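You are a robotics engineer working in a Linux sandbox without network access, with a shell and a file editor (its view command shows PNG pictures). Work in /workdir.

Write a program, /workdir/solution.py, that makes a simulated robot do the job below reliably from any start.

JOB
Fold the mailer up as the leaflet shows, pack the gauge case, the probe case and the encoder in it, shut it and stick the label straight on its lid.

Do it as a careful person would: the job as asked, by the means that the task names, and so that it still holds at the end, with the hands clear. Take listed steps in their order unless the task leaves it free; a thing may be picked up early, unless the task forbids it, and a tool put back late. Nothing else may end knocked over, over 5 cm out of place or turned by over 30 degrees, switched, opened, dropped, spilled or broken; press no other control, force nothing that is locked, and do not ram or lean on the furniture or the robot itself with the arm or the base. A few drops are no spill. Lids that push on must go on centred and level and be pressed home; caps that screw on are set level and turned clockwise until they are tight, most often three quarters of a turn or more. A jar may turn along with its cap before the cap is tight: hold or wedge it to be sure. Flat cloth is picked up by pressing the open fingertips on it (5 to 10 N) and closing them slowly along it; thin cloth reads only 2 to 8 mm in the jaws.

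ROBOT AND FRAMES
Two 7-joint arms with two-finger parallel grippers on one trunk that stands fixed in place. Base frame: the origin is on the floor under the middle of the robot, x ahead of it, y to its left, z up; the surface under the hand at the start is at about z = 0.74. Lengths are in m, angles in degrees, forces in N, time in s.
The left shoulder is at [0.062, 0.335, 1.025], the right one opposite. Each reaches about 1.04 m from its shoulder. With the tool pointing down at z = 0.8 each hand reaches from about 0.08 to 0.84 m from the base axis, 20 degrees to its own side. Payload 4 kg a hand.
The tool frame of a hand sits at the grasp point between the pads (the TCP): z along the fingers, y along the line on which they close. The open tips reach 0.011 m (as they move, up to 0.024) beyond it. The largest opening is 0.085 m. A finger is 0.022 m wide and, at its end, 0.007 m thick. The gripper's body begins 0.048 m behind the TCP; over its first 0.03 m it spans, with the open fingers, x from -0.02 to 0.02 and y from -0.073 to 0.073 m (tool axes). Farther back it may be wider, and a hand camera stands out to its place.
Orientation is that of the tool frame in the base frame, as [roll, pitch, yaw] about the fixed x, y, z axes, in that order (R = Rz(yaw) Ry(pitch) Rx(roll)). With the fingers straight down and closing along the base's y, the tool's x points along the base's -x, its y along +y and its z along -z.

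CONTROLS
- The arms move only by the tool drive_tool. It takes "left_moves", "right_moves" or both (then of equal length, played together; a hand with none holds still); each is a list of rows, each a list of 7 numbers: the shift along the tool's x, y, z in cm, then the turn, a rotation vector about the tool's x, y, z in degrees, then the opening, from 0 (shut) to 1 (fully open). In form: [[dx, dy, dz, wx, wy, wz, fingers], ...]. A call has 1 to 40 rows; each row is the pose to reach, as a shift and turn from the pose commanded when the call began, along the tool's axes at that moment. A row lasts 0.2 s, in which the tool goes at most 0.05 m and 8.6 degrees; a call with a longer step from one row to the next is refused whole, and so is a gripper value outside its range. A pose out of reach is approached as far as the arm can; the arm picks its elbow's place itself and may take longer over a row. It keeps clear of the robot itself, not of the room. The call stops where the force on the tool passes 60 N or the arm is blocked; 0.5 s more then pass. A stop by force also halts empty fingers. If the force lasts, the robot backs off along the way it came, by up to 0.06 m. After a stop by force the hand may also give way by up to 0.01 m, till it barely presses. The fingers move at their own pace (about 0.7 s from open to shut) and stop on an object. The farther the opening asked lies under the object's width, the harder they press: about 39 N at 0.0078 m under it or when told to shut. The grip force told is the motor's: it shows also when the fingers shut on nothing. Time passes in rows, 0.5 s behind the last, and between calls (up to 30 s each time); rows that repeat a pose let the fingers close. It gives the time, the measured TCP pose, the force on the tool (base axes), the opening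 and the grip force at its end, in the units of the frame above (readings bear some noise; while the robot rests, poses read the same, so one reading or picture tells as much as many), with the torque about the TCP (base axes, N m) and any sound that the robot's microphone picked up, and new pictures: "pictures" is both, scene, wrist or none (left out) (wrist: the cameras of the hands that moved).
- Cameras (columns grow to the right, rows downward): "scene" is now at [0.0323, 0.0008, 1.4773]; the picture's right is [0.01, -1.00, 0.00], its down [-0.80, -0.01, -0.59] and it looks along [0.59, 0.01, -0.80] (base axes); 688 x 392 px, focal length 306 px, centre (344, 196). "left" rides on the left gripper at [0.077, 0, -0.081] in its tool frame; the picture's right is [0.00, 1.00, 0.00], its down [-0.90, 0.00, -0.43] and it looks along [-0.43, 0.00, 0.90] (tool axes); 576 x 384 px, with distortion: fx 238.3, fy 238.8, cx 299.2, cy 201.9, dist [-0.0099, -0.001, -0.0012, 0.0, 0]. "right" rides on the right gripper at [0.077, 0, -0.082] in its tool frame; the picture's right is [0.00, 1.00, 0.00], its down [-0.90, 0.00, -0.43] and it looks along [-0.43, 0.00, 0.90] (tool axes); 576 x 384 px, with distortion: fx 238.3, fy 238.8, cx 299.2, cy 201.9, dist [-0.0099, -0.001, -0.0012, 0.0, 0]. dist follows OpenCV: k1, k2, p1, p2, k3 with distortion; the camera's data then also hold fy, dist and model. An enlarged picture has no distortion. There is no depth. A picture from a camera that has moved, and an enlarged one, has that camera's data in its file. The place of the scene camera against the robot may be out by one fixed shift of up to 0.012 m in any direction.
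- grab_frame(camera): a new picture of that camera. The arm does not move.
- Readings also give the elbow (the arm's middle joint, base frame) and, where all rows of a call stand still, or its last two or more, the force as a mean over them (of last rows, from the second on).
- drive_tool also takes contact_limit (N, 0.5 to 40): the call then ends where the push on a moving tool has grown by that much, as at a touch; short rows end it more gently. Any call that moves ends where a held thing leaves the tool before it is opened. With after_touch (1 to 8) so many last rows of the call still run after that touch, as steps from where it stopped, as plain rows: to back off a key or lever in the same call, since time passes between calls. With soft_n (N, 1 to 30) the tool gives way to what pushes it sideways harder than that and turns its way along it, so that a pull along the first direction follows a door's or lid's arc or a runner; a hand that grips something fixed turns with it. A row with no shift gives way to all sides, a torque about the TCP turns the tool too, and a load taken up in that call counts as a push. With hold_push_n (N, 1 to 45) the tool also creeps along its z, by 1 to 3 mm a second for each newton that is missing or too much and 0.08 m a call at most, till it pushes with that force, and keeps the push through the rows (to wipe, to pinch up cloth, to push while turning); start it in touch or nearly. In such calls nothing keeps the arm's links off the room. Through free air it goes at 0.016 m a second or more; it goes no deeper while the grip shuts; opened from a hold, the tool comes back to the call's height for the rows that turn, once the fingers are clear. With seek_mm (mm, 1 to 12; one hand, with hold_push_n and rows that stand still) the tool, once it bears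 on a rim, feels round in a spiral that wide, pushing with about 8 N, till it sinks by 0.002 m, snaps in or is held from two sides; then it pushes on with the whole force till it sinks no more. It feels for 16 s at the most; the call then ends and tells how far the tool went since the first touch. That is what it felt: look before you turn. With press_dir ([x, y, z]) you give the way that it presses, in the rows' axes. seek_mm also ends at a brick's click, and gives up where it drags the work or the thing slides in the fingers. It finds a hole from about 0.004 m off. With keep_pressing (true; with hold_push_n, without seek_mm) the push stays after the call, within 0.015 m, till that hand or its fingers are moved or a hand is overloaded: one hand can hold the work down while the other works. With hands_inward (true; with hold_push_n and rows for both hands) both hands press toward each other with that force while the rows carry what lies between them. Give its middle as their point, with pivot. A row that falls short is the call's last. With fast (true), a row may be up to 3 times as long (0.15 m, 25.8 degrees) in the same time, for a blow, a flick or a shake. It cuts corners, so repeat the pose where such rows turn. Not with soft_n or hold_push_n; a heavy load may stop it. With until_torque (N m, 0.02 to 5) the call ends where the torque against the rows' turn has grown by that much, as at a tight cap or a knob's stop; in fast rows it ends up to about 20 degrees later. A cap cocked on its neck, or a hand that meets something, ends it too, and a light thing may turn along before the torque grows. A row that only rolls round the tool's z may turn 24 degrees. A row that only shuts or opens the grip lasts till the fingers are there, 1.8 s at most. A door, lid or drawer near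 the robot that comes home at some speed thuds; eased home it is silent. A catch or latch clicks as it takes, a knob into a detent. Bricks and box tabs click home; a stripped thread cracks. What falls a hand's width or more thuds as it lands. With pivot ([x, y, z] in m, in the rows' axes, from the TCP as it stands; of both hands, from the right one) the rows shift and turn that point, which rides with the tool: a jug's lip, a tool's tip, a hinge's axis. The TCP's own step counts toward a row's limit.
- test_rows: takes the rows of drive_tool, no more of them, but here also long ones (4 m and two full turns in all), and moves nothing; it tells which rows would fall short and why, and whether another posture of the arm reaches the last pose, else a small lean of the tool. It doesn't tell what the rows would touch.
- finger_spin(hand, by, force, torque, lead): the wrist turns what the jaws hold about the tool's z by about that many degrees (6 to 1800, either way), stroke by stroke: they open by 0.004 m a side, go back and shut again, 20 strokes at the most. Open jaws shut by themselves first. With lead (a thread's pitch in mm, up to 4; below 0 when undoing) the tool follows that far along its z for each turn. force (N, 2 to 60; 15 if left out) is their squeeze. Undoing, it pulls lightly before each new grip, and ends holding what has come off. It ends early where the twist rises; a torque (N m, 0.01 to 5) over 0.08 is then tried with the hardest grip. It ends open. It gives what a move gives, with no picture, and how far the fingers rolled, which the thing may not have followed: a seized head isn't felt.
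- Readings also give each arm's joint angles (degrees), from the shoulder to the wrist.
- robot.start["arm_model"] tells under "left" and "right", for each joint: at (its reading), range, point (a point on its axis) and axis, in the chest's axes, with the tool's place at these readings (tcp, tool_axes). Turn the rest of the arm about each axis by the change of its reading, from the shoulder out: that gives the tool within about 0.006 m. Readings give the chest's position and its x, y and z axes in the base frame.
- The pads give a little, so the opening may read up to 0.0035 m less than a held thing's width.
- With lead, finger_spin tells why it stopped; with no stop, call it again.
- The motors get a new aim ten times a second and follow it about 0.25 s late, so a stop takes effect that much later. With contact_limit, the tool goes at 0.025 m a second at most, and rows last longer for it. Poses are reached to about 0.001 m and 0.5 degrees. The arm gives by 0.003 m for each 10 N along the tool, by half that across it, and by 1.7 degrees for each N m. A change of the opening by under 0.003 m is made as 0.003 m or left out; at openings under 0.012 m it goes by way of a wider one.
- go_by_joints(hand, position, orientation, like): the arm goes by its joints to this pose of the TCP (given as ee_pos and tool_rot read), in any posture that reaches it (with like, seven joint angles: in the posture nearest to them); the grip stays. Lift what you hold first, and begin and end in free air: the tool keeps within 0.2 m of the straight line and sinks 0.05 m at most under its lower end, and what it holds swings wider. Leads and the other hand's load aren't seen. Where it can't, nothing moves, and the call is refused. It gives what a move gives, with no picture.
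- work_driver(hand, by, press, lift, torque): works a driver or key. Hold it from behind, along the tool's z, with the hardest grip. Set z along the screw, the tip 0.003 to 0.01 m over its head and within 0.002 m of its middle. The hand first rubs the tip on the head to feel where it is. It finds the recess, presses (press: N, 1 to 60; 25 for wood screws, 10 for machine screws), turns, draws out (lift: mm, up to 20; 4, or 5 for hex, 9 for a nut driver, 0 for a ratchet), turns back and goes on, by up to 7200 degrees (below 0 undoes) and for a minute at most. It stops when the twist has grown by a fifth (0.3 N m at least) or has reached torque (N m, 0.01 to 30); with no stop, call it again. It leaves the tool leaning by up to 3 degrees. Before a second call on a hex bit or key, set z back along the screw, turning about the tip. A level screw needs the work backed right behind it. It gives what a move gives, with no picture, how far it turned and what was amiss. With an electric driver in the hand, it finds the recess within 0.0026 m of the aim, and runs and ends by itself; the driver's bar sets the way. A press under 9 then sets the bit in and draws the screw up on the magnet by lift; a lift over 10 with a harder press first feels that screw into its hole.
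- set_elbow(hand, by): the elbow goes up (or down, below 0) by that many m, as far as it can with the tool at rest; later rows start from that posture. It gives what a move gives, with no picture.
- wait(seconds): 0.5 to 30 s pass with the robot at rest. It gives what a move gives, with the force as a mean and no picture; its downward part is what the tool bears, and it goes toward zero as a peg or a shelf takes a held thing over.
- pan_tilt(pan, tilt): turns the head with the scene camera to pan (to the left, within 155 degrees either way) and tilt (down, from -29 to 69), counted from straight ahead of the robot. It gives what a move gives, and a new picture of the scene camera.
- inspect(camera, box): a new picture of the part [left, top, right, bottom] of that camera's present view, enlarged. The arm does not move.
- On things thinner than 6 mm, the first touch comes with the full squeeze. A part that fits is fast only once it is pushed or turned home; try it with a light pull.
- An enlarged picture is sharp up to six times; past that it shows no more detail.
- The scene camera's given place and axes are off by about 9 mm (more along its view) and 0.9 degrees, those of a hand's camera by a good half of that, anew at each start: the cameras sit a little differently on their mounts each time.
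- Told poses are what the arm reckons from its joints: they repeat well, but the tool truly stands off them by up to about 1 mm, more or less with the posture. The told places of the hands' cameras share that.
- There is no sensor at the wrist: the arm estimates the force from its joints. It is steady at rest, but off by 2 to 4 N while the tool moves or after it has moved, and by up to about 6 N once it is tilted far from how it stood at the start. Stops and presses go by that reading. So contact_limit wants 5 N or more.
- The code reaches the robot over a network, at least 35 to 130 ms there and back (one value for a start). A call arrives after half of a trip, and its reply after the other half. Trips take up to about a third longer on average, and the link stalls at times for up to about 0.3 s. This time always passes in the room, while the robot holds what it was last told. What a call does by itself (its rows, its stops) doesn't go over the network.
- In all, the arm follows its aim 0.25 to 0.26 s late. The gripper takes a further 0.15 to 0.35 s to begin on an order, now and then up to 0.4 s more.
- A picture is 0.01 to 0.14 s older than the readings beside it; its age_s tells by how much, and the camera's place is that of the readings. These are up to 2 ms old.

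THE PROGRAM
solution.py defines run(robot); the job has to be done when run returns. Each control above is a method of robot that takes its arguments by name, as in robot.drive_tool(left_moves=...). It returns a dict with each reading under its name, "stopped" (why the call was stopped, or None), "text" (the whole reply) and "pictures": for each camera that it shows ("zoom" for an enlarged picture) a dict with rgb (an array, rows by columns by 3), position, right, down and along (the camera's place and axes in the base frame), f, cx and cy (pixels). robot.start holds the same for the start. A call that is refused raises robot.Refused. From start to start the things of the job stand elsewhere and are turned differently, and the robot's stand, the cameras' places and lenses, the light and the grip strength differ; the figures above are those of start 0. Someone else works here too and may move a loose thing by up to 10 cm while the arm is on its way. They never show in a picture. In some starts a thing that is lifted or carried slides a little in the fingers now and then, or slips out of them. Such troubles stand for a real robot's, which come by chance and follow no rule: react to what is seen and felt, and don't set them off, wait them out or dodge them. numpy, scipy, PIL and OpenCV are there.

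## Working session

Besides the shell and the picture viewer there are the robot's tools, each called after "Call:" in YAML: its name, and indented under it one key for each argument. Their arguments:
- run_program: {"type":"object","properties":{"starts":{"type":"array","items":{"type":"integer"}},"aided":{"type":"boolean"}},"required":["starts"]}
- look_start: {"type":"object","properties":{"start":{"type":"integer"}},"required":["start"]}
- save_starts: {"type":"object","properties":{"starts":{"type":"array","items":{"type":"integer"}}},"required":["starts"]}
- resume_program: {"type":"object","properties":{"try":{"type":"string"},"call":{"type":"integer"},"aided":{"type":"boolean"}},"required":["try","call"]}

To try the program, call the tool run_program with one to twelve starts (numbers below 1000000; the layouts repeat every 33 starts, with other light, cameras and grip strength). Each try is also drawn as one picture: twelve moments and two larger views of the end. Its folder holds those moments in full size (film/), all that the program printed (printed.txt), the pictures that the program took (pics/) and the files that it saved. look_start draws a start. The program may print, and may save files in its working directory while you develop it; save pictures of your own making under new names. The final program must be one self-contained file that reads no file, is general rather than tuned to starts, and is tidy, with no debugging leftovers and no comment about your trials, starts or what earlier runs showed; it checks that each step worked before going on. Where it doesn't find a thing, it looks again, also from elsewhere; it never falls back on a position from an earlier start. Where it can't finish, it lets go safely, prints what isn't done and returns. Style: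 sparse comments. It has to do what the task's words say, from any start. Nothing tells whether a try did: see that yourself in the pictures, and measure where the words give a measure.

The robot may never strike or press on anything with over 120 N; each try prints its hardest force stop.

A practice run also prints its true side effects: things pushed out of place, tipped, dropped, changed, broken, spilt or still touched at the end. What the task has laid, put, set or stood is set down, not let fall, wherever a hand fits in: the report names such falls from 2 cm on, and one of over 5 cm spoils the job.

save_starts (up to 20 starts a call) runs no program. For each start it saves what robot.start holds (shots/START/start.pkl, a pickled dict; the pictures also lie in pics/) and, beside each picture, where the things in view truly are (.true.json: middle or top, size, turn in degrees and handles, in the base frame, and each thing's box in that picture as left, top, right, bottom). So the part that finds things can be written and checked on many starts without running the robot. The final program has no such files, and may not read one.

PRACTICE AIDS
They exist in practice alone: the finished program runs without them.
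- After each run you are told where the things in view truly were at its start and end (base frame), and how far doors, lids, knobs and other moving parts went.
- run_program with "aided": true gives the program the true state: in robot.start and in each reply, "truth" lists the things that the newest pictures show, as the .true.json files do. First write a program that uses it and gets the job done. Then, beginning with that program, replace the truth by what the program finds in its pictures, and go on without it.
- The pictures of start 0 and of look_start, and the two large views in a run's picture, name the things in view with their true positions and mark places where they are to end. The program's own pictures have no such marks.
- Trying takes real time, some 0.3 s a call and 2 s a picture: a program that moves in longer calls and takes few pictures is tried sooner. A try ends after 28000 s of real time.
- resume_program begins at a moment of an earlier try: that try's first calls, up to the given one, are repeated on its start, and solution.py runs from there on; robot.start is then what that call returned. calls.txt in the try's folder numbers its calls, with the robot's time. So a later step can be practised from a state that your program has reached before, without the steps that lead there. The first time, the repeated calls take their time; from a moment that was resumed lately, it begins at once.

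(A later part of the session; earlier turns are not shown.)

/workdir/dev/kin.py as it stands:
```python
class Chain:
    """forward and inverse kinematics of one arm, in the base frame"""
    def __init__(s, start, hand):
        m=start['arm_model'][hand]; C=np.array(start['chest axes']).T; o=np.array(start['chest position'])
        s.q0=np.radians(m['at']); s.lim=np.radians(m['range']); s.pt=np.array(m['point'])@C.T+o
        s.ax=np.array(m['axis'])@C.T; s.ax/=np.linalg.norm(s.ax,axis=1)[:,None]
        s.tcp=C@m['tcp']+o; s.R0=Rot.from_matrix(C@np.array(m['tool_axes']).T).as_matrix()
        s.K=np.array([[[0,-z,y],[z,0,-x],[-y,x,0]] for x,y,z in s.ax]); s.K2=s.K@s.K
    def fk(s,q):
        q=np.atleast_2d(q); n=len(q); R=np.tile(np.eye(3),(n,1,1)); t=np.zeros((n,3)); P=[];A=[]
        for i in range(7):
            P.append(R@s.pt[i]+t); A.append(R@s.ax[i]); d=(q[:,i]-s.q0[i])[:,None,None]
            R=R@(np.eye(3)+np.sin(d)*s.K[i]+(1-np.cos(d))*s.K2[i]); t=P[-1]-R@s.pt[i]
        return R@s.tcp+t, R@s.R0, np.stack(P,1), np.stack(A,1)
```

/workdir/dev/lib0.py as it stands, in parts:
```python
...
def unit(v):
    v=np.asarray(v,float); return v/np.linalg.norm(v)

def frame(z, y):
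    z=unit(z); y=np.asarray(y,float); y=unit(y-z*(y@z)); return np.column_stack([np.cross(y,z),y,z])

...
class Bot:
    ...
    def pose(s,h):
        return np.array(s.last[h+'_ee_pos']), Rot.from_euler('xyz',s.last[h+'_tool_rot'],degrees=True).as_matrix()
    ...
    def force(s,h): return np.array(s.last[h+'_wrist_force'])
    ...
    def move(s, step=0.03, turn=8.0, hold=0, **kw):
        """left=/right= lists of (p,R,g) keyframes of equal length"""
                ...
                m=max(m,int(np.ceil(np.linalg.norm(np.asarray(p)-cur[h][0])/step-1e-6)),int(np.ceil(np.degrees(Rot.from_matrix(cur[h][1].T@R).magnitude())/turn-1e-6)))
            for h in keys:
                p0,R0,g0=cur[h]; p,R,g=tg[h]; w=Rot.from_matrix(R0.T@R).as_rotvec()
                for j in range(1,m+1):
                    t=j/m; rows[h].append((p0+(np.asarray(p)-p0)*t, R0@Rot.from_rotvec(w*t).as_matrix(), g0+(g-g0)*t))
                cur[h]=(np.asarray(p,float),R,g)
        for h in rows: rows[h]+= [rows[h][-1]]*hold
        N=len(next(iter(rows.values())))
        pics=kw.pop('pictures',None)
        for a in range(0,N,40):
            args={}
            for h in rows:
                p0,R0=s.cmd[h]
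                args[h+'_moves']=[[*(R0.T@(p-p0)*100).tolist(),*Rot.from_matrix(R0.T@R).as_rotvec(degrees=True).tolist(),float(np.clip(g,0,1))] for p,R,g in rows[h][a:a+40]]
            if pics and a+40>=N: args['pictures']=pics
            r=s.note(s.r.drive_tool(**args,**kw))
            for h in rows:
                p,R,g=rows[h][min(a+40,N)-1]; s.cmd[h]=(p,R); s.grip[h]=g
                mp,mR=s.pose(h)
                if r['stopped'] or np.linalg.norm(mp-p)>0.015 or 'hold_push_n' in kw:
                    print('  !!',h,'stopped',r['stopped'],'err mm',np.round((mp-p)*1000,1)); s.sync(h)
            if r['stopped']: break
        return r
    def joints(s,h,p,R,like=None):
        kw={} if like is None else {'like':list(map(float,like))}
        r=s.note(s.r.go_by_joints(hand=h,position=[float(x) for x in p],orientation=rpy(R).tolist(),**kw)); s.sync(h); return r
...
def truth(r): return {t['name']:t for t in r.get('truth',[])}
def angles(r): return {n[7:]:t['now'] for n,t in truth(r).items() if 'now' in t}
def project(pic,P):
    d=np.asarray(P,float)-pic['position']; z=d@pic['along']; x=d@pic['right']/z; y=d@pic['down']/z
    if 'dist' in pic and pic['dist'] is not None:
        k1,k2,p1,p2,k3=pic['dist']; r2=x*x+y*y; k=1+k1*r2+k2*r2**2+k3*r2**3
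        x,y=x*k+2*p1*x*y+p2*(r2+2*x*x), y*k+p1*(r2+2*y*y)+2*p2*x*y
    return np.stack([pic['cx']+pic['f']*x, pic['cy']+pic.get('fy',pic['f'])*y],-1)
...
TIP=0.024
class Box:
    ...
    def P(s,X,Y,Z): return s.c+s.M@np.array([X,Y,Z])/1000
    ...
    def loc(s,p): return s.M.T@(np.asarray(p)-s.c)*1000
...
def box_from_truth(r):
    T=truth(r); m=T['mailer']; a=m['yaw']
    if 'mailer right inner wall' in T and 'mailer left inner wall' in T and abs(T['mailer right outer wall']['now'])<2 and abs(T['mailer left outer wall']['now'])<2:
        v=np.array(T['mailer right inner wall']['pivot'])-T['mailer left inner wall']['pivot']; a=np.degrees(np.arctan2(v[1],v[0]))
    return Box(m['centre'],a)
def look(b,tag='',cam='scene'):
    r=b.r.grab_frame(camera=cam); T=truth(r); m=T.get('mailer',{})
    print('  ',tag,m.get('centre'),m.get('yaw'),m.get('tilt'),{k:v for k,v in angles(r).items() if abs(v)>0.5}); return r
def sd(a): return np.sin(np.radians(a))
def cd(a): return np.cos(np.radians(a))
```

View /tmp/a.png

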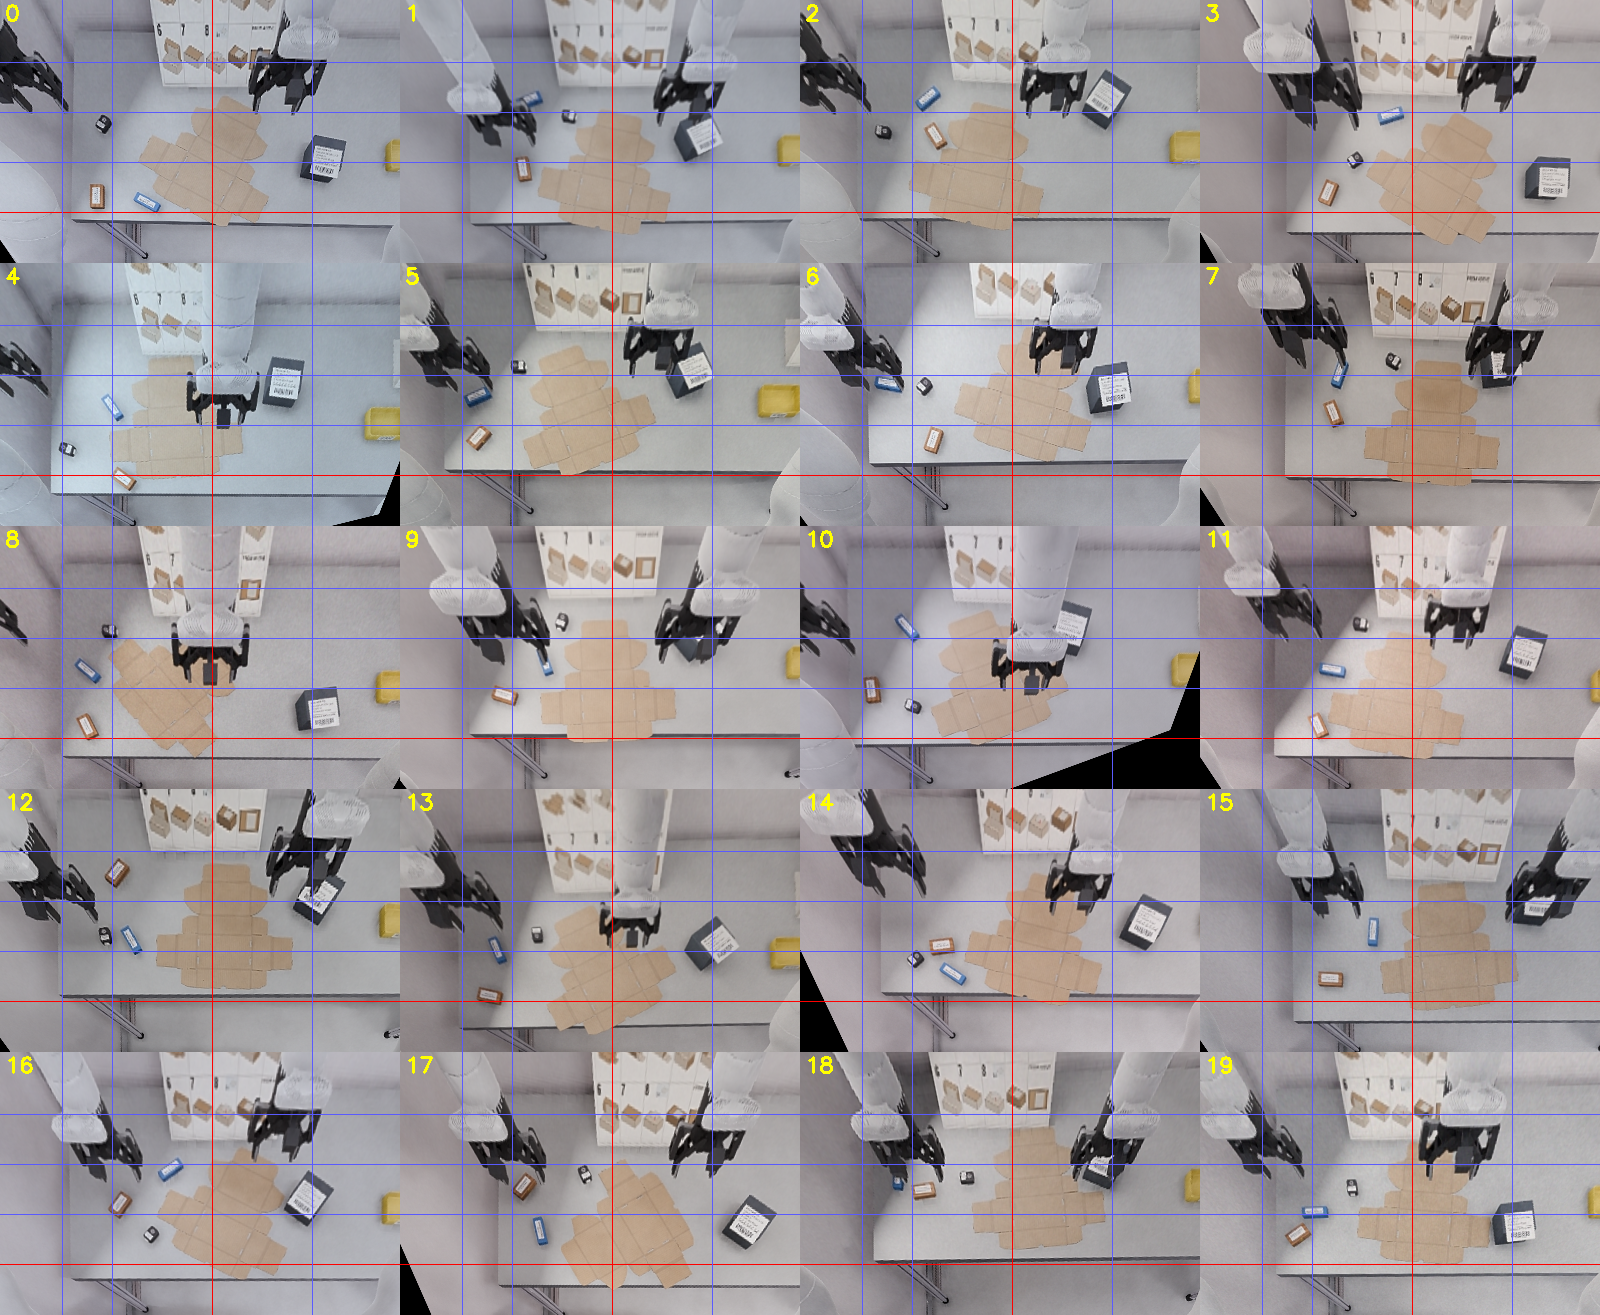

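```bash
cd /workdir
cat > dev/model.py <<'EOF'
X_,Y_,Z_=np.eye(3)
def hinge(parent, at, out, angle):
    """panel frame (origin, outward, sideways, inner normal) of a flap; at/out in the parent's (u,h) coordinates"""
    o,u,h,n=parent; p=o+at[0]*u+at[1]*h; d=out[0]*u+out[1]*h
    side=h if out[0] else u
    return p, d*cd(angle)+n*sd(angle), side, n*cd(angle)-d*sd(angle)
def wall(e,a,s=1):   # e=-1 front, +1 back; h = s*X
    return hinge((np.array([0,0,1.5]),e*Y_,s*X_,Z_),(66.4,0),(1,0),a)
def ear(e,s,a,f): return hinge(wall(e,a,s),(0,104.9),(0,1),f)
def lid(a,b,s=1): return hinge(wall(1,a,s),(75,0),(1,0),b)
def wing(s,a,b,f): return hinge(lid(a,b,s),(0,97),(0,1),f)
def tuck(a,b,f): return hinge(lid(a,b),(129.8,0),(1,0),f)
def outer(s,a): return hinge((np.array([0,0,1.5]),s*X_,Y_,Z_),(108.4,0),(1,0),a)
def inner(s,a,b,c): return hinge(hinge(outer(s,a),(75,0),(1,0),b),(6.7,0),(1,0),c)
def at(panel,l,h,d=0): o,u,hh,n=panel; return o+l*u+h*hh+d*n
def lean(x,y): return unit([-np.tan(np.radians(x)),-np.tan(np.radians(y)),-1])
def toolx(z,x): z=unit(z); return frame(z,np.cross(z,x))
def push(panel,l,h,R,d=0):
    n=panel[3]; return at(panel,l,h,d-1.5-11*abs(R[:,0]@n)-7.5*abs(R[:,1]@n))
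def K(B,pos,R,g=0.,off=(0,0,TIP)):
    R=B.M@R; return (B.P(*pos)-R@np.array(off),R,g)
def tip_len(w): return (np.sqrt(57.5**2-(w/2-5.6)**2)-33.2)/1000
def tipnow(b,B,h): p,R=b.pose(h); return B.loc(p+R@[0,0,TIP]).round(1)
def short(b,tag=''):
    print(tag,'t',b.last['time'],*[f"{h[0]}: F{b.last[h+'_wrist_force']} gap{b.last[h+'_finger_gap']*1000:.1f} q{np.round(b.last[h+'_joint angles']).astype(int).tolist()} ey{b.last[h+'_elbow'][1]:.2f}" for h in ('left','right')], b.last.get('sound') or '')
def zoom(b,B,tag='',size=190,c=(0,0,50)):
    pic=b.r.start['pictures'].get('scene') if 'scene' in b.r.start.get('pictures',{}) else None
    r=look(b,tag); pic=r['pictures']['scene']; u,v=project(pic,B.P(*c)); w=size*pic['f']/900
    z=b.r.inspect(camera='scene',box=[int(u-w),int(v-w*.57),int(u+w),int(v+w*.57)])['pictures']['zoom']['rgb'].copy()
    cv2.putText(z,str(tag),(5,22),0,0.7,(255,0,0),2); SHOTS.append(z)
    n=len(SHOTS); im=np.zeros((392*((n+2)//3),688*3,3),np.uint8)
    for i,t in enumerate(SHOTS): im[392*(i//3):392*(i//3)+t.shape[0],688*(i%3):688*(i%3)+t.shape[1]]=t
    cv2.imwrite('shots.png',cv2.resize(im,None,fx=.7,fy=.7,interpolation=cv2.INTER_AREA)[...,::-1]); return r
SHOTS=[]
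EOF
cat > dev/mk.sh <<'EOF'
#!/bin/bash
cat /workdir/dev/lib0.py /workdir/dev/kin.py /workdir/dev/model.py "$@" > /workdir/solution.py
python3 -m py_compile /workdir/solution.py
EOF
cat > dev/e4.py <<'EOF'
def run(robot):
    b=Bot(robot); B=box_from_truth(robot.start)
    RL=toolx(lean(-25,15),-Y_); V=toolx(-Z_,-Y_)
    b.move(left=K(B,(-30,48,60),RL), right=K(B,(30,-165,60),V),step=0.045)
    b.move(left=K(B,(-30,48,10),RL), right=K(B,(30,-160,8),V))
    b.move(left=K(B,(-30,48,-10),RL), right=K(B,(30,-160,-1),V),step=0.004,hold=1); short(b,'hold')
    path=[]
    for a in (0,5,10,20,30,40,50):
        path.append(K(B,at(wall(-1,a),75,30)+[0,-11+3,-2.0],V))
    b.move(right=path,step=0.006,hold=1); short(b,'lift'); look(b)
    path=[]
    for a in (60,70,80,90):
        path.append(K(B,at(wall(-1,a),75,30)+[0,-11,-2-(a-50)*.3],V))
    RT=lambda a: toolx(lean(np.interp(a,[90,140],[0,20]),0),-Y_)
    for a in range(100,171,10):
        path.append(K(B,push(wall(-1,a),62,30,RT(a)),RT(a)))
        if a>=130:
            b.move(right=path,step=0.012,hold=1); path=[]; short(b,a); look(b)
    b.move(right=[K(B,push(wall(-1,a),62,30,RT(a)),RT(a)) for a in range(160,59,-20)]+[K(B,(30,-120,110),V)]); zoom(b,B,'front up')
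    # right front ear
    a=84
    RE=toolx(lean(15,0),-Y_)
    b.move(right=[K(B,push(ear(-1,1,a,-60),45,90,RE),RE),K(B,push(ear(-1,1,a,-60),45,40,RE),RE)])
    f0=-60
    for f in (90,135,180,200):
        b.move(right=[K(B,push(ear(-1,1,a-np.interp(x,[90,180,200],[0,15,30]),min(x,180)),45,40,RE),RE) for x in list(np.arange(f0,f,15))+[f]],step=.015,hold=1); short(b,f); look(b,f)
        f0=f-105 if f<190 else 70
        b.move(right=[K(B,push(ear(-1,1,a,min(x,170)),45,40,RE),RE) for x in list(np.arange(f,f0,-20))+[f0]],hold=1); look(b,'back')
    b.move(right=K(B,push(ear(-1,1,a,70),45,110,RE),RE)); zoom(b,B,'ear')
EOF
dev/mk.sh dev/e4.py
```

```text
(no output)
```

Call:
run_program:
  starts: [9]
  aided: true

```text
start 9: the program ran to its end; ended at 47 s after 38 calls; force stops 0; side effects: pk mailer is still touched; picture: runs/007_start9/film.png
truly, at the start (base frame, m): mailer middle [0.535, 0.012, 0.741], turned -88.0 degrees; gauge case middle [0.569, 0.414, 0.748], turned -107.0 degrees; mailer inside top [0.539, 0.012, 0.743], turned -88.0 degrees; probe case middle [0.703, 0.259, 0.748], turned -161.0 degrees; encoder middle [0.857, 0.192, 0.748], turned 159.0 degrees; label middle [0.756, -0.344, 0.815], turned -51.0 degrees; mailer right front ear middle [0.438, -0.128, 0.741], turned to -0.0 degrees (shut 90.0, open 0.0); mailer left front ear middle [0.427, 0.142, 0.741], turned to -0.0 degrees (shut 90.0, open 0.0); mailer right wall top middle [0.543, -0.175, 0.741], turned to 0.0 degrees (shut 90.0, open 0.0); mailer right outer wall middle [0.541, -0.134, 0.741], turned to -0.0 degrees (shut 90.0, open 0.0); mailer right inner wall middle [0.545, -0.215, 0.741], turned to 0.0 degrees (shut 90.0, open 0.0); mailer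 left wall top middle [0.527, 0.198, 0.741], turned to 0.0 degrees (shut 90.0, open 0.0); mailer left inner wall middle [0.525, 0.239, 0.741], turned to 0.0 degrees (shut 90.0, open 0.0); mailer left outer wall middle [0.529, 0.157, 0.741], turned to -0.0 degrees (shut 90.0, open 0.0); mailer front wall middle [0.431, 0.007, 0.741], turned to 0.0 degrees (shut 90.0, open 0.0); mailer right back ear middle [0.643, -0.119, 0.741], turned to 0.0 degrees (shut 90.0, open 0.0)
truly, at the end (base frame, m): mailer middle [0.537, 0.01, 0.741], turned -87.0 degrees; gauge case middle [0.569, 0.414, 0.748], turned -107.0 degrees; mailer inside top [0.541, 0.01, 0.743], turned -87.0 degrees; probe case middle [0.703, 0.259, 0.748], turned -161.0 degrees; encoder middle [0.857, 0.192, 0.748], turned 159.0 degrees; label middle [0.756, -0.344, 0.815], turned -51.0 degrees; mailer back wall middle [0.642, 0.015, 0.741], turned to 0.0 degrees (shut 90.0, open 0.0); mailer left back ear middle [0.634, 0.15, 0.742], turned to 0.0 degrees (shut 90.0, open 0.0); mailer left outer wall middle [0.531, 0.156, 0.742], turned to 0.0 degrees (shut 90.0, open 0.0); mailer right outer wall middle [0.544, -0.136, 0.742], turned to 0.1 degrees (shut 90.0, open 0.0); mailer right front ear middle [0.441, -0.129, 0.742], turned to -0.0 degrees (shut 90.0, open 0.0); mailer right wall top middle [0.546, -0.176, 0.742], turned to -0.0 degrees (shut 90.0, open 0.0); mailer left wall top middle [0.529, 0.197, 0.742], turned to -0.0 degrees (shut 90.0, open 0.0); mailer lid middle [0.744, 0.019, 0.742], turned to -0.0 degrees (shut 90.0, open 0.0); mailer front wall middle [0.434, 0.006, 0.742], turned to 1.0 degrees (shut 90.0, open 0.0); mailer right inner wall middle [0.547, -0.217, 0.742], turned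 to -0.0 degrees (shut 90.0, open 0.0)
truly, parts that move: mailer right front ear turns from 90 (shut) to 0 (open) degrees: -0 at the start, -0 to -0 on the way, -0 at the end; mailer left front ear turns from 90 (shut) to 0 (open) degrees: -0 at the start, -0 to -0 on the way, -0 at the end; mailer right wall top turns from 90 (shut) to 0 (open) degrees: 0 at the start, 0 to 0 on the way, -0 at the end; mailer right outer wall turns from 90 (shut) to 0 (open) degrees: -0 at the start, -0 to 0.1 on the way, 0.1 at the end; mailer right inner wall turns from 90 (shut) to 0 (open) degrees: 0 at the start, 0 to 0 on the way, -0 at the end; mailer left wall top turns from 90 (shut) to 0 (open) degrees: 0 at the start, 0 to 0 on the way, -0 at the end; mailer left inner wall turns from 90 (shut) to 0 (open) degrees: 0 at the start, 0 to 0 on the way, 0 at the end; mailer left outer wall turns from 90 (shut) to 0 (open) degrees: -0 at the start, -0 to -0 on the way, 0 at the end
 mm [ 0.8  0.  15.4]
hold t 5.8 l: F[-7.1, 5.2, 22.6] gap0.0 q[-1, 65, -32, 67, 1, 58, 165] ey0.34 r: F[-0.6, 0.0, 2.2] gap0.0 q[24, 46, -30, 107, 36, 37, 107] ey-0.21 
lift t 10.2 l: F[-5.4, 3.5, 21.9] gap0.0 q[-1, 65, -32, 67, 1, 58, 165] ey0.34 r: F[-0.8, -0.8, -0.7] gap0.0 q[19, 43, -35, 99, 31, 48, 115] ey-0.25 
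    [0.537, 0.011, 0.741] -87.0 0 {'front wall': 1.0}
130 t 13.3 l: F[-5.2, 3.4, 22.0] gap0.0 q[-1, 65, -32, 67, 1, 58, 165] ey0.34 r: F[-0.6, 0.2, -1.0] gap0.0 q[1, 49, -43, 94, 26, 40, 133] ey-0.33 
    [0.537, 0.011, 0.741] -87.0 0 {'front wall': 1.0}
140 t 14.5 l: F[-5.3, 3.4, 21.9] gap0.0 q[-1, 65, -32, 67, 1, 58, 165] ey0.34 r: F[-1.0, -0.1, -0.1] gap0.0 q[-3, 52, -45, 94, 26, 38, 136] ey-0.35 
    [0.537, 0.01, 0.741] -87.0 0 {'front wall': 1.0}
150 t 15.8 l: F[-5.1, 3.3, 21.8] gap0.0 q[-1, 65, -32, 67, 1, 58, 165] ey0.34 r: F[-1.6, 0.0, 0.9] gap0.0 q[-2, 53, -44, 93, 27, 38, 137] ey-0.35 
    [0.537, 0.01, 0.741] -87.0 0 {'front wall': 1.0}
160 t 17.1 l: F[-5.1, 3.1, 21.7] gap0.0 q[-1, 65, -32, 67, 1, 58, 165] ey0.34 r: F[-0.7, 0.7, 1.2] gap0.0 q[-2, 55, -44, 92, 27, 37, 137] ey-0.35 
    [0.537, 0.01, 0.741] -87.0 0 {'front wall': 1.0}
170 t 18.4 l: F[-4.9, 3.2, 21.7] gap0.0 q[-1, 65, -32, 67, 1, 58, 165] ey0.34 r: F[-0.2, -0.5, 0.9] gap0.0 q[-2, 56, -43, 91, 28, 37, 137] ey-0.35 
    [0.537, 0.01, 0.741] -87.0 0 {'front wall': 1.0}
   front up [0.537, 0.01, 0.741] -87.0 0 {'front wall': 1.0}
90 t 25.8 l: F[-4.7, 2.7, 21.6] gap0.0 q[-1, 65, -32, 67, 1, 58, 165] ey0.34 r: F[-0.5, -0.4, 0.7] gap0.0 q[-8, 49, -42, 98, 26, 40, 142] ey-0.38 
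   90 [0.537, 0.01, 0.741] -87.0 0 {'front wall': 1.0}
   back [0.537, 0.01, 0.741] -87.0 0 {'front wall': 1.0}
135 t 31.1 l: F[-4.5, 2.8, 21.4] gap0.0 q[-1, 65, -32, 67, 1, 58, 165] ey0.34 r: F[0.8, -1.7, -0.4] gap0.0 q[-4, 48, -41, 98, 25, 39, 138] ey-0.36 
   135 [0.537, 0.01, 0.741] -87.0 0 {'front wall': 1.0}
   back [0.537, 0.01, 0.741] -87.0 0 {'front wall': 1.0}
180 t 36.6 l: F[-4.3, 2.6, 21.4] gap0.0 q[-1, 65, -32, 67, 1, 58, 165] ey0.34 r: F[0.6, -0.8, -0.8] gap0.0 q[0, 46, -40, 103, 26, 34, 133] ey-0.34 
   180 [0.537, 0.01, 0.741] -87.0 0 {'front wall': 1.0}
   back [0.537, 0.01, 0.741] -87.0 0 {}
200 t 41.7 l: F[-4.2, 2.5, 21.4] gap0.0 q[-1, 65, -32, 67, 1, 58, 165] ey0.34 r: F[0.3, 0.7, 0.0] gap0.0 q[0, 45, -40, 105, 26, 32, 132] ey-0.34 
   200 [0.537, 0.01, 0.741] -87.0 0 {'front wall': 1.0}
   back [0.537, 0.01, 0.741] -87.0 0 {}
   ear [0.537, 0.01, 0.741] -87.0 0 {'front wall': 1.0}
```

```bash
cd /workdir; sed -i 's/>0.015 or/>0.028 or/' dev/lib0.py; cat > dev/e5.py <<'EOF'
def run(robot):
    b=Bot(robot); B=box_from_truth(robot.start)
    for g in (0.,):
      for nm,tx,ty in (('0',0,0),('y',10,0),('y',25,0),('y',45,0),('x',0,-10),('x',0,-25),('x',0,-40)):
        R=toolx(lean(tx,ty),Y_ if ty else -Y_) if 0 else toolx(lean(tx,ty),-Y_)
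        b.move(right=K(B,(310,-20,25),R,g),step=.04)
        b.move(right=K(B,(310,-20,-1.5+11*sd(abs(ty))*.6),R,g),step=.004,hold=2); p1=tipnow(b,B,'right'); f1=b.force('right')
        b.move(right=K(B,(310,-20,-5),R,g),step=.004,hold=2); print(nm,tx,ty,p1,f1,tipnow(b,B,'right'),b.force('right'))
        b.move(right=K(B,(310,-20,25),R,g))
    RL=toolx(lean(-15,0),-Y_)
    b.move(left=K(B,(-30,0,60),RL),step=.045); b.move(left=K(B,(-30,0,10),RL)); b.move(left=K(B,(-30,0,-10),RL),step=.004,hold=1); short(b,'hold'); look(b)
    for nm,V,half in (('yface',toolx(-Z_,-Y_),7.5),('xface',toolx(-Z_,X_),11)):
      for pre in (4,8):
        b.move(right=K(B,(290,0,30),V),step=.04); b.move(right=K(B,(280,0,-1),V),step=.01)
        b.move(right=K(B,(262+half-pre,0,-1),V),step=.004,hold=1); print(nm,pre,tipnow(b,B,'right'),b.force('right'))
        p0=tipnow(b,B,'right')
        for a in (2,5,8,10):
            e=at(inner(1,a*1.2,a,a),72,0)
            b.move(right=K(B,e+[half-pre,0,-2.5],V),step=.005); f=b.force('right'); r=b.r.grab_frame(camera='scene'); A=angles(r)
            print('    ',a,tipnow(b,B,'right'),f,[A.get('right '+k) for k in ('outer wall','wall top','inner wall')],truth(r).get('mailer',{}).get('centre'))
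        b.move(right=K(B,(290,0,60),V))
EOF
dev/mk.sh dev/e5.py
```

```text
(no output)
```

Call:
run_program:
  starts: [9]
  aided: true

```text
start 9: the program ran to its end; ended at 91 s after 80 calls; force stops 0; side effects: pk mailer is still touched; picture: runs/008_start9/film.png
truly, at the start (base frame, m): mailer middle [0.535, 0.012, 0.741], turned -88.0 degrees; gauge case middle [0.569, 0.414, 0.748], turned -107.0 degrees; mailer inside top [0.539, 0.012, 0.743], turned -88.0 degrees; probe case middle [0.703, 0.259, 0.748], turned -161.0 degrees; encoder middle [0.857, 0.192, 0.748], turned 159.0 degrees; label middle [0.756, -0.344, 0.815], turned -51.0 degrees; mailer right front ear middle [0.438, -0.128, 0.741], turned to -0.0 degrees (shut 90.0, open 0.0); mailer left front ear middle [0.427, 0.142, 0.741], turned to -0.0 degrees (shut 90.0, open 0.0); mailer right wall top middle [0.543, -0.175, 0.741], turned to 0.0 degrees (shut 90.0, open 0.0); mailer right outer wall middle [0.541, -0.134, 0.741], turned to -0.0 degrees (shut 90.0, open 0.0); mailer right inner wall middle [0.545, -0.215, 0.741], turned to 0.0 degrees (shut 90.0, open 0.0); mailer left wall top middle [0.527, 0.198, 0.741], turned to 0.0 degrees (shut 90.0, open 0.0); mailer left inner wall middle [0.525, 0.239, 0.741], turned to 0.0 degrees (shut 90.0, open 0.0); mailer left outer wall middle [0.529, 0.157, 0.741], turned to -0.0 degrees (shut 90.0, open 0.0); mailer front wall middle [0.431, 0.007, 0.741], turned to 0.0 degrees (shut 90.0, open 0.0); mailer right back ear middle [0.643, -0.119, 0.741], turned to 0.0 degrees (shut 90.0, open 0.0)
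truly, at the end (base frame, m): mailer middle [0.536, 0.011, 0.741], turned -88.0 degrees; gauge case middle [0.569, 0.414, 0.748], turned -107.0 degrees; mailer inside top [0.54, 0.011, 0.743], turned -88.0 degrees; probe case middle [0.703, 0.259, 0.748], turned -161.0 degrees; encoder middle [0.857, 0.192, 0.748], turned 159.0 degrees; label middle [0.756, -0.344, 0.815], turned -51.0 degrees; mailer right inner wall middle [0.545, -0.216, 0.744], turned to 0.7 degrees (shut 90.0, open 0.0); mailer back wall middle [0.64, 0.016, 0.741], turned to 0.0 degrees (shut 90.0, open 0.0); mailer left outer wall middle [0.53, 0.157, 0.741], turned to 0.0 degrees (shut 90.0, open 0.0); mailer front wall middle [0.432, 0.007, 0.742], turned to 0.0 degrees (shut 90.0, open 0.0); mailer right wall top middle [0.543, -0.175, 0.742], turned to 3.0 degrees (shut 90.0, open 0.0); mailer left back ear middle [0.633, 0.151, 0.741], turned to 0.0 degrees (shut 90.0, open 0.0); mailer left front ear middle [0.427, 0.142, 0.742], turned to 0.0 degrees (shut 90.0, open 0.0); mailer left wall top middle [0.528, 0.198, 0.742], turned to -0.0 degrees (shut 90.0, open 0.0); mailer right outer wall middle [0.542, -0.135, 0.742], turned to 0.0 degrees (shut 90.0, open 0.0); mailer left inner wall middle [0.526, 0.238, 0.742], turned to -0.0 degrees (shut 90.0, open 0.0)
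truly, parts that move: mailer right front ear turns from 90 (shut) to 0 (open) degrees: -0 at the start, -0 to -0 on the way, 0 at the end; mailer left front ear turns from 90 (shut) to 0 (open) degrees: -0 at the start, -0 to -0 on the way, 0 at the end; mailer right wall top turns from 90 (shut) to 0 (open) degrees: 0 at the start, -0.8 to 19.9 on the way, 3 at the end; mailer right outer wall turns from 90 (shut) to 0 (open) degrees: -0 at the start, -0 to 9.7 on the way, 0 at the end; mailer right inner wall turns from 90 (shut) to 0 (open) degrees: 0 at the start, -0.9 to 16.2 on the way, 0.7 at the end; mailer left wall top turns from 90 (shut) to 0 (open) degrees: 0 at the start, 0 to 0 on the way, -0 at the end; mailer left inner wall turns from 90 (shut) to 0 (open) degrees: 0 at the start, 0 to 0 on the way, -0 at the end; mailer left outer wall turns from 90 (shut) to 0 (open) degrees: -0 at the start, -0 to -0 on the way, 0 at the end
0 0 0 [310.3 -20.5   0.4] [0.1 0.4 5.7] [310.3 -20.5   0.4] [-2.   0.3 12.2]
y 10 0 [309.9 -20.3   1.1] [-2.2 -0.1  8.7] [309.8 -20.3   1.1] [-4.1 -0.4 14.9]
y 25 0 [310.3 -20.1   1.7] [-2.7 -0.6  7.6] [310.4 -20.1   1.6] [-4.9 -1.3 15.9]
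y 45 0 [310.6 -20.    3.2] [-3.  -0.3 11.6] [310.6 -20.    3.2] [-4.5 -2.1 17.6]
x 0 -10 [309.8 -21.    2. ] [-2.9 -0.8  9.2] [309.7 -21.    1.9] [-5.8 -1.9 18.6]
x 0 -25 [310.1 -19.6   4.6] [-1.1  0.8 11.6] [310.  -19.7   4.6] [-5.9 -0.4 25.2]
x 0 -40 [309.7 -19.9   7.4] [-4.6 -1.7 12.9] [309.6 -20.    7.4] [-8.5 -2.8 27.3]
hold t 45.3 l: F[-4.9, 4.1, 21.8] gap0.0 q[8, 51, -26, 92, 11, 33, 146] ey0.29 r: F[-1.1, 0.2, 0.8] gap0.0 q[-35, 64, -60, 142, 140, 67, 57] ey-0.55 
    [0.535, 0.012, 0.741] -88.0 0 {}
yface 4 [2.695e+02 0.000e+00 2.000e-01] [ 0.4 -6.   5.2]
     2 [ 2.689e+02 -1.000e-01  9.500e+00] [ 1.3 -3.3 -1.3] [1.5, 2.1, 2.0] [0.535, 0.012, 0.741]
     5 [265.9  -0.   26.7] [ 1.6 -5.1 -0.3] [3.6, 6.5, 6.3] [0.535, 0.012, 0.741]
     8 [ 2.605e+02 -1.000e-01  4.400e+01] [ 0.8 -4.7  0. ] [7.2, 9.8, 9.3] [0.535, 0.012, 0.741]
     10 [256.4  -0.4  54.2] [ 0.8 -4.5  0.5] [9.7, 11.6, 11.1] [0.535, 0.012, 0.741]
yface 8 [2.687e+02 8.000e-01 2.000e-01] [ -0.9 -12.3   6.5]
     2 [268.2   0.8   8.7] [  1.8 -11.1  -1.1] [0.0, 3.2, 3.4] [0.535, 0.011, 0.741]
     5 [263.7   0.5  26.9] [ 0.2 -8.4  0.6] [-0.0, 10.2, 10.5] [0.535, 0.011, 0.741]
     8 [256.3   0.5  44.4] [ 0.6 -4.6  0.1] [1.2, 17.3, 15.3] [0.535, 0.011, 0.741]
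     10 [251.2   0.5  54.5] [ 0.7 -5.   0.8] [3.8, 19.9, 16.2] [0.535, 0.011, 0.741]
xface 4 [272.5  11.3   9.7] [-1.  -0.5  0.5]
     2 [272.1  11.7  21.3] [-0.4 -0.5 -0.9] [0.0, 3.0, 0.7] [0.535, 0.011, 0.741]
     5 [269.6  12.9  38.5] [-1.5 -1.6 -0.6] [0.0, 3.0, 0.7] [0.535, 0.011, 0.741]
     8 [265.1  15.2  55.1] [-0.6 -0.6 -1.8] [0.0, 3.0, 0.7] [0.536, 0.011, 0.741]
     10 [261.2  18.6  65.4] [-0.1  0.2 -0.8] [0.0, 3.0, 0.7] [0.536, 0.011, 0.741]
xface 8 [268.9  12.8   9.5] [-1.7 -0.9  0.3]
     2 [267.7  13.4  21.4] [-1.4 -0.5 -0.7] [0.0, 3.0, 0.7] [0.536, 0.011, 0.741]
     5 [266.8  15.2  38.1] [-0.7 -0.8 -0.9] [0.0, 3.0, 0.7] [0.536, 0.011, 0.741]
     8 [261.8  17.4  55.2] [-0.7 -0.7 -0.7] [0.0, 3.0, 0.7] [0.536, 0.011, 0.741]
     10 [258.3  20.1  65.8] [-1.4 -0.6 -0.3] [0.0, 3.0, 0.7] [0.536, 0.011, 0.741]
```

```bash
cd /workdir
cat >> dev/kin.py <<'EOF'
    def solve(s,q,p,R,n):
        for _ in range(n):
            t,Rq,P,A=s.fk(q)
            e=np.hstack([p-t,0.25*Rot.from_matrix(R@Rq.transpose(0,2,1),).as_rotvec()])
            J=np.concatenate([np.cross(A,t[:,None]-P),0.25*A],2)
            dq=(J@np.linalg.solve(J.transpose(0,2,1)@J+1e-4*np.eye(6),e[...,None]))[...,0]
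            q=q+dq/np.maximum(1,np.abs(dq).max(1,keepdims=True)/0.4)
        t,Rq,P,A=s.fk(q)
        return q,np.linalg.norm(p-t,axis=1)+0.1*np.linalg.norm(Rq-R,axis=(1,2)),P
    def strain(s,q,P):
        d=np.degrees(np.minimum(q-s.lim[:,0],s.lim[:,1]-q)); over=lambda v: np.maximum(v,0)**2
        out=P[:,3,1]*np.sign(s.pt[0,1]); far=0.40 if s.pt[0,1]>0 else 0.60
        return (over(1-d/[20,20,20,20,20,10,20]).sum(1)*2+over(1-np.abs(np.degrees(q[:,5]))/25)*2+over((out-far)/0.04)+over((0.2-out)/0.05)
                +over((1.10-P[:,3,2])/0.06)+0.1*(q[:,2]+0.3)**2+0.02*q[:,4]**2)
    def track(s,q,path):
        cost=np.zeros(len(q)); Q=[]
        for p,R,*_ in path:
            q,e,P=s.solve(q,p,R,4); cost=np.maximum(cost,s.strain(q,P)+np.maximum(e-0.001,0)*1000); Q.append(q)
        return cost,np.stack(Q,1)
    def postures(s,p,R):
        az=np.arctan2(p[1]-s.pt[0,1],p[0]-s.pt[0,0])*-np.sign(s.pt[0,1])
        q=np.array([[az+w*.7,.8,w,1.4,a,b,c] for w in np.arange(-1.5,1.1,.3) for a,b in ((0,1),(0,-1),(1.5,1),(-1.5,1)) for c in (-1.6,1.6)])
        q,e,P=s.solve(q,p,R,25); q=(q+np.pi)%(2*np.pi)-np.pi
        flip=q.copy(); flip[:,5]*=-1; flip[:,[4,6]]-=np.pi*np.sign(flip[:,[4,6]])
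        q=np.vstack([q,flip])[np.tile(e<0.002,2)]
        return q[((q>s.lim[:,0])&(q<s.lim[:,1])).all(1)]
    def best(s,path):
        q=s.postures(*path[0][:2])
        if not len(q): return 999,None
        cost,Q=s.track(q,path); i=cost.argmin(); return cost[i],Q[i]
def densify(path,step=0.03,turn=10):
    out=[path[0][:2]]
    for p,R,*_ in path[1:]:
        p0,R0=out[-1]; w=Rot.from_matrix(R0.T@R).as_rotvec(); n=int(max(1,np.ceil(np.linalg.norm(p-p0)/step),np.ceil(np.degrees(np.linalg.norm(w))/turn)))
        out+=[(p0+(p-p0)*k/n,R0@Rot.from_rotvec(w*k/n).as_matrix()) for k in range(1,n+1)]
    return out
def stage(b,h,path,z=0.98,g=None):
    """bring the hand above the start of path in a posture that suits the whole path"""
    if not hasattr(b,'chain'): b.chain={k:Chain(b.r.start,k) for k in ('left','right')}
    c=b.chain[h]; p,R,g0=path[0]; top=(np.array([p[0],p[1],max(z,p[2])]),R,g0)
    full=densify([top]+path); cost,Q=c.best(full)
    cp,cR=b.cmd[h]; up=(np.array([cp[0],cp[1],max(z,cp[2])]),cR,b.grip[h])
    now,_=c.track(np.radians([b.last[h+'_joint angles']]),densify([(cp,cR),up,top]+path))
    print('  stage',h,'best %.2f now %.2f'%(cost,now[0]),None if Q is None else np.degrees(Q[[0,-1]]).round().astype(int).tolist())
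    if now[0]<cost+0.3: b.move(**{h:[up,top,path[0]]},step=0.045)
    else:
        b.move(**{h:up},step=0.045); b.joints(h,top[0],R,np.degrees(Q[0])); b.move(**{h:[top,path[0]]},step=0.045)
EOF
cat > dev/e4.py <<'EOF'
def run(robot):
    b=Bot(robot); B=box_from_truth(robot.start)
    RL=toolx(lean(-25,15),-X_); V=toolx(-Z_,X_)
    hold=[K(B,(-30,48,60),RL),K(B,(-30,48,10),RL),K(B,(-30,48,-10),RL)]
    stage(b,'left',hold); b.move(left=hold[1]); b.move(left=hold[2],step=.004)
    pre=[K(B,(30,-165,60),V),K(B,(30,-160,-8),V)]
    path=[K(B,at(wall(-1,a),75,30)+[0,-6+2,-10.0],V) for a in (0,5,10,20,30,40,50)]
    RT=lambda a: toolx(lean(np.interp(a,[50,120],[0,20]),np.interp(a,[50,80,120],[0,-15,0])),X_)
    path+=[K(B,push(wall(-1,a),62,30,RT(a)),RT(a)) for a in range(70,121,10)]
    stage(b,'right',pre+path); b.move(right=pre[1]); short(b,'hold')
    b.move(right=path[:7],step=0.008,hold=1); short(b,'lift'); look(b)
    b.move(right=path[7:],step=0.012,hold=1); short(b,'120'); look(b)
    for a in range(130,171,10):
        b.move(right=K(B,push(wall(-1,a),62,30,RT(a)),RT(a)),step=0.012,hold=1); print(a,b.force('right')); look(b)
    b.move(right=[K(B,push(wall(-1,a),62,30,RT(a)),RT(a)) for a in range(160,59,-20)]+[K(B,(30,-120,110),V)]); zoom(b,B,'front up')
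    a=84
    RE=toolx(lean(15,0),X_)
    b.move(right=[K(B,push(ear(-1,1,a,-60),45,110,RE),RE),K(B,push(ear(-1,1,a,-60),45,40,RE),RE)])
    f0=-60
    for f in (90,135,180,200):
        b.move(right=[K(B,push(ear(-1,1,a-np.interp(x,[90,180,200],[0,15,30]),min(x,180)),45,40,RE),RE) for x in list(np.arange(f0,f,15))+[f]],step=.015,hold=1); print(f,b.force('right')); look(b,f)
        f0=f-115 if f<170 else 50
        b.move(right=[K(B,push(ear(-1,1,a,min(x,170)),45,40,RE),RE) for x in list(np.arange(f,f0,-20))+[f0]],hold=1); look(b,'back')
    b.move(right=K(B,push(ear(-1,1,a,50),45,110,RE),RE)); zoom(b,B,'ear')
EOF
dev/mk.sh dev/e4.py
```

```text
(no output)
```

Call:
run_program:
  starts: [9]
  aided: true

```text
start 9: the program ran to its end; ended at 80 s after 46 calls; force stops 0; side effects: pk mailer is still touched; picture: runs/009_start9/film.png
truly, at the start (base frame, m): mailer middle [0.535, 0.012, 0.741], turned -88.0 degrees; gauge case middle [0.569, 0.414, 0.748], turned -107.0 degrees; mailer inside top [0.539, 0.012, 0.743], turned -88.0 degrees; probe case middle [0.703, 0.259, 0.748], turned -161.0 degrees; encoder middle [0.857, 0.192, 0.748], turned 159.0 degrees; label middle [0.756, -0.344, 0.815], turned -51.0 degrees; mailer right front ear middle [0.438, -0.128, 0.741], turned to -0.0 degrees (shut 90.0, open 0.0); mailer left front ear middle [0.427, 0.142, 0.741], turned to -0.0 degrees (shut 90.0, open 0.0); mailer right wall top middle [0.543, -0.175, 0.741], turned to 0.0 degrees (shut 90.0, open 0.0); mailer right outer wall middle [0.541, -0.134, 0.741], turned to -0.0 degrees (shut 90.0, open 0.0); mailer right inner wall middle [0.545, -0.215, 0.741], turned to 0.0 degrees (shut 90.0, open 0.0); mailer left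 wall top middle [0.527, 0.198, 0.741], turned to 0.0 degrees (shut 90.0, open 0.0); mailer left inner wall middle [0.525, 0.239, 0.741], turned to 0.0 degrees (shut 90.0, open 0.0); mailer left outer wall middle [0.529, 0.157, 0.741], turned to -0.0 degrees (shut 90.0, open 0.0); mailer front wall middle [0.431, 0.007, 0.741], turned to 0.0 degrees (shut 90.0, open 0.0); mailer right back ear middle [0.643, -0.119, 0.741], turned to 0.0 degrees (shut 90.0, open 0.0)
truly, at the end (base frame, m): mailer middle [0.54, 0.01, 0.741], turned -87.0 degrees; gauge case middle [0.569, 0.414, 0.748], turned -107.0 degrees; mailer inside top [0.544, 0.011, 0.743], turned -87.0 degrees; probe case middle [0.703, 0.259, 0.748], turned -161.0 degrees; encoder middle [0.857, 0.192, 0.748], turned 159.0 degrees; label middle [0.756, -0.344, 0.815], turned -51.0 degrees; mailer back wall middle [0.644, 0.016, 0.741], turned to 0.0 degrees (shut 90.0, open 0.0); mailer left back ear middle [0.635, 0.151, 0.742], turned to 0.1 degrees (shut 90.0, open 0.0); mailer left outer wall middle [0.532, 0.156, 0.742], turned to 0.3 degrees (shut 90.0, open 0.0); mailer right front ear middle [0.444, -0.13, 0.742], turned to 0.0 degrees (shut 90.0, open 0.0); mailer right outer wall middle [0.547, -0.135, 0.742], turned to 0.1 degrees (shut 90.0, open 0.0); mailer right wall top middle [0.549, -0.176, 0.742], turned to -0.0 degrees (shut 90.0, open 0.0); mailer left wall top middle [0.53, 0.197, 0.742], turned to -0.1 degrees (shut 90.0, open 0.0); mailer lid middle [0.746, 0.021, 0.742], turned to -0.0 degrees (shut 90.0, open 0.0); mailer front wall middle [0.436, 0.005, 0.742], turned to -0.0 degrees (shut 90.0, open 0.0); mailer right inner wall middle [0.552, -0.216, 0.742], turned to -0.0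 degrees (shut 90.0, open 0.0)
truly, parts that move: mailer right front ear turns from 90 (shut) to 0 (open) degrees: -0 at the start, -0 to -0 on the way, 0 at the end; mailer left front ear turns from 90 (shut) to 0 (open) degrees: -0 at the start, -0 to -0 on the way, 0 at the end; mailer right wall top turns from 90 (shut) to 0 (open) degrees: 0 at the start, 0 to 0 on the way, -0 at the end; mailer right outer wall turns from 90 (shut) to 0 (open) degrees: -0 at the start, -0 to 0.1 on the way, 0.1 at the end; mailer right inner wall turns from 90 (shut) to 0 (open) degrees: 0 at the start, 0 to 0 on the way, -0 at the end; mailer left wall top turns from 90 (shut) to 0 (open) degrees: 0 at the start, -0.1 to 0 on the way, -0.1 at the end; mailer left inner wall turns from 90 (shut) to 0 (open) degrees: 0 at the start, 0 to 0 on the way, 0 at the end; mailer left outer wall turns from 90 (shut) to 0 (open) degrees: -0 at the start, -0 to 0.3 on the way, 0.3 at the end
  stage left best 0.00 now 36.59 [[6, 48, -19, 55, -14, 83, -113], [5, 63, -18, 68, -13, 58, -102]]
  stage right best 0.11 now 15.02 [[23, 24, -31, 93, 13, 67, -144], [-1, 48, -41, 97, 20, 36, -130]]
hold t 38.0 l: F[-6.4, 4.0, 26.1] gap0.0 q[6, 62, -17, 67, -15, 60, -101] ey0.30 r: F[-0.1, -1.5, 1.1] gap0.0 q[31, 44, -18, 107, 23, 33, -152] ey-0.18 
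lift t 41.2 l: F[-3.9, 1.0, 25.7] gap0.0 q[6, 62, -17, 67, -15, 60, -101] ey0.30 r: F[-1.3, 0.8, -0.9] gap0.0 q[26, 41, -23, 99, 21, 45, -146] ey-0.22 
    [0.539, 0.011, 0.741] -87.0 0 {}
120 t 44.3 l: F[-3.8, 0.8, 25.6] gap0.0 q[6, 62, -17, 67, -15, 60, -101] ey0.30 r: F[-2.0, -0.7, -0.6] gap0.0 q[1, 46, -38, 97, 14, 35, -126] ey-0.33 
    [0.539, 0.011, 0.741] -87.0 0 {}
130 [-1.  -0.7  0.5]
    [0.539, 0.011, 0.741] -87.0 0 {}
140 [-1.4 -1.2  0.7]
    [0.539, 0.011, 0.741] -87.0 0 {}
150 [-1.4 -0.7  0.4]
    [0.539, 0.011, 0.741] -87.0 0 {}
160 [-1.4 -0.9  0.4]
    [0.539, 0.011, 0.741] -87.0 0 {}
170 [-0.6 -0.7  0.3]
    [0.539, 0.011, 0.741] -87.0 0 {}
   front up [0.539, 0.011, 0.741] -87.0 0 {}
90 [ 0.4 -1.8 -0.4]
   90 [0.539, 0.01, 0.741] -87.0 0 {}
   back [0.539, 0.01, 0.741] -87.0 0 {}
135 [ 0.6 -1.7 -0.4]
   135 [0.539, 0.01, 0.741] -87.0 0 {}
   back [0.539, 0.01, 0.741] -87.0 0 {}
180 [ 0.3 -0.4  0. ]
   180 [0.539, 0.01, 0.741] -87.0 0 {}
   back [0.539, 0.01, 0.741] -87.0 0 {}
200 [1.6 0.3 0.2]
   200 [0.539, 0.01, 0.741] -87.0 0 {}
   back [0.54, 0.01, 0.741] -87.0 0 {}
   ear [0.54, 0.01, 0.741] -87.0 0 {}
```

```bash
cd /workdir; cat >> dev/model.py <<'EOF'
def hold(b,B,h,X,Y,R,depth=13,g=0.):
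    z=3+11*abs(R[2,0])+4*abs(R[2,1]); off=(0,0,tip_len(g*85))
    path=[K(B,(X,Y,100),R,g,off),K(B,(X,Y,z+4),R,g,off),K(B,(X,Y,z),R,g,off)]
    stage(b,h,path); b.move(**{h:path[1]}); p=path[2][0]
    d=b.chain[h].pt[0]-p; d[2]=0
    b.move(**{h:[path[2],(p+depth/1000*(0.27*unit(d)-Z_),)]},step=.005)
EOF
python3 - <<'EOF'
s=open('dev/e4.py').read()
a=s.index("    hold=[K("); e=s.index("    pre=[")
s=s[:a]+"    hold(b,B,'left',-30,48,RL,15); look(b)\n"+s[e:]
s=s.replace("[0,-6+2,-10.0]","[0,-6+7,-10.0]").replace("short(b,'lift'); look(b)","short(b,'lift'); r=look(b)\n    if angles(r).get('front wall',30)<20: return")
open('dev/e4.py','w').write(s)
EOF
dev/mk.sh dev/e4.py
```

```text
(no output)
```

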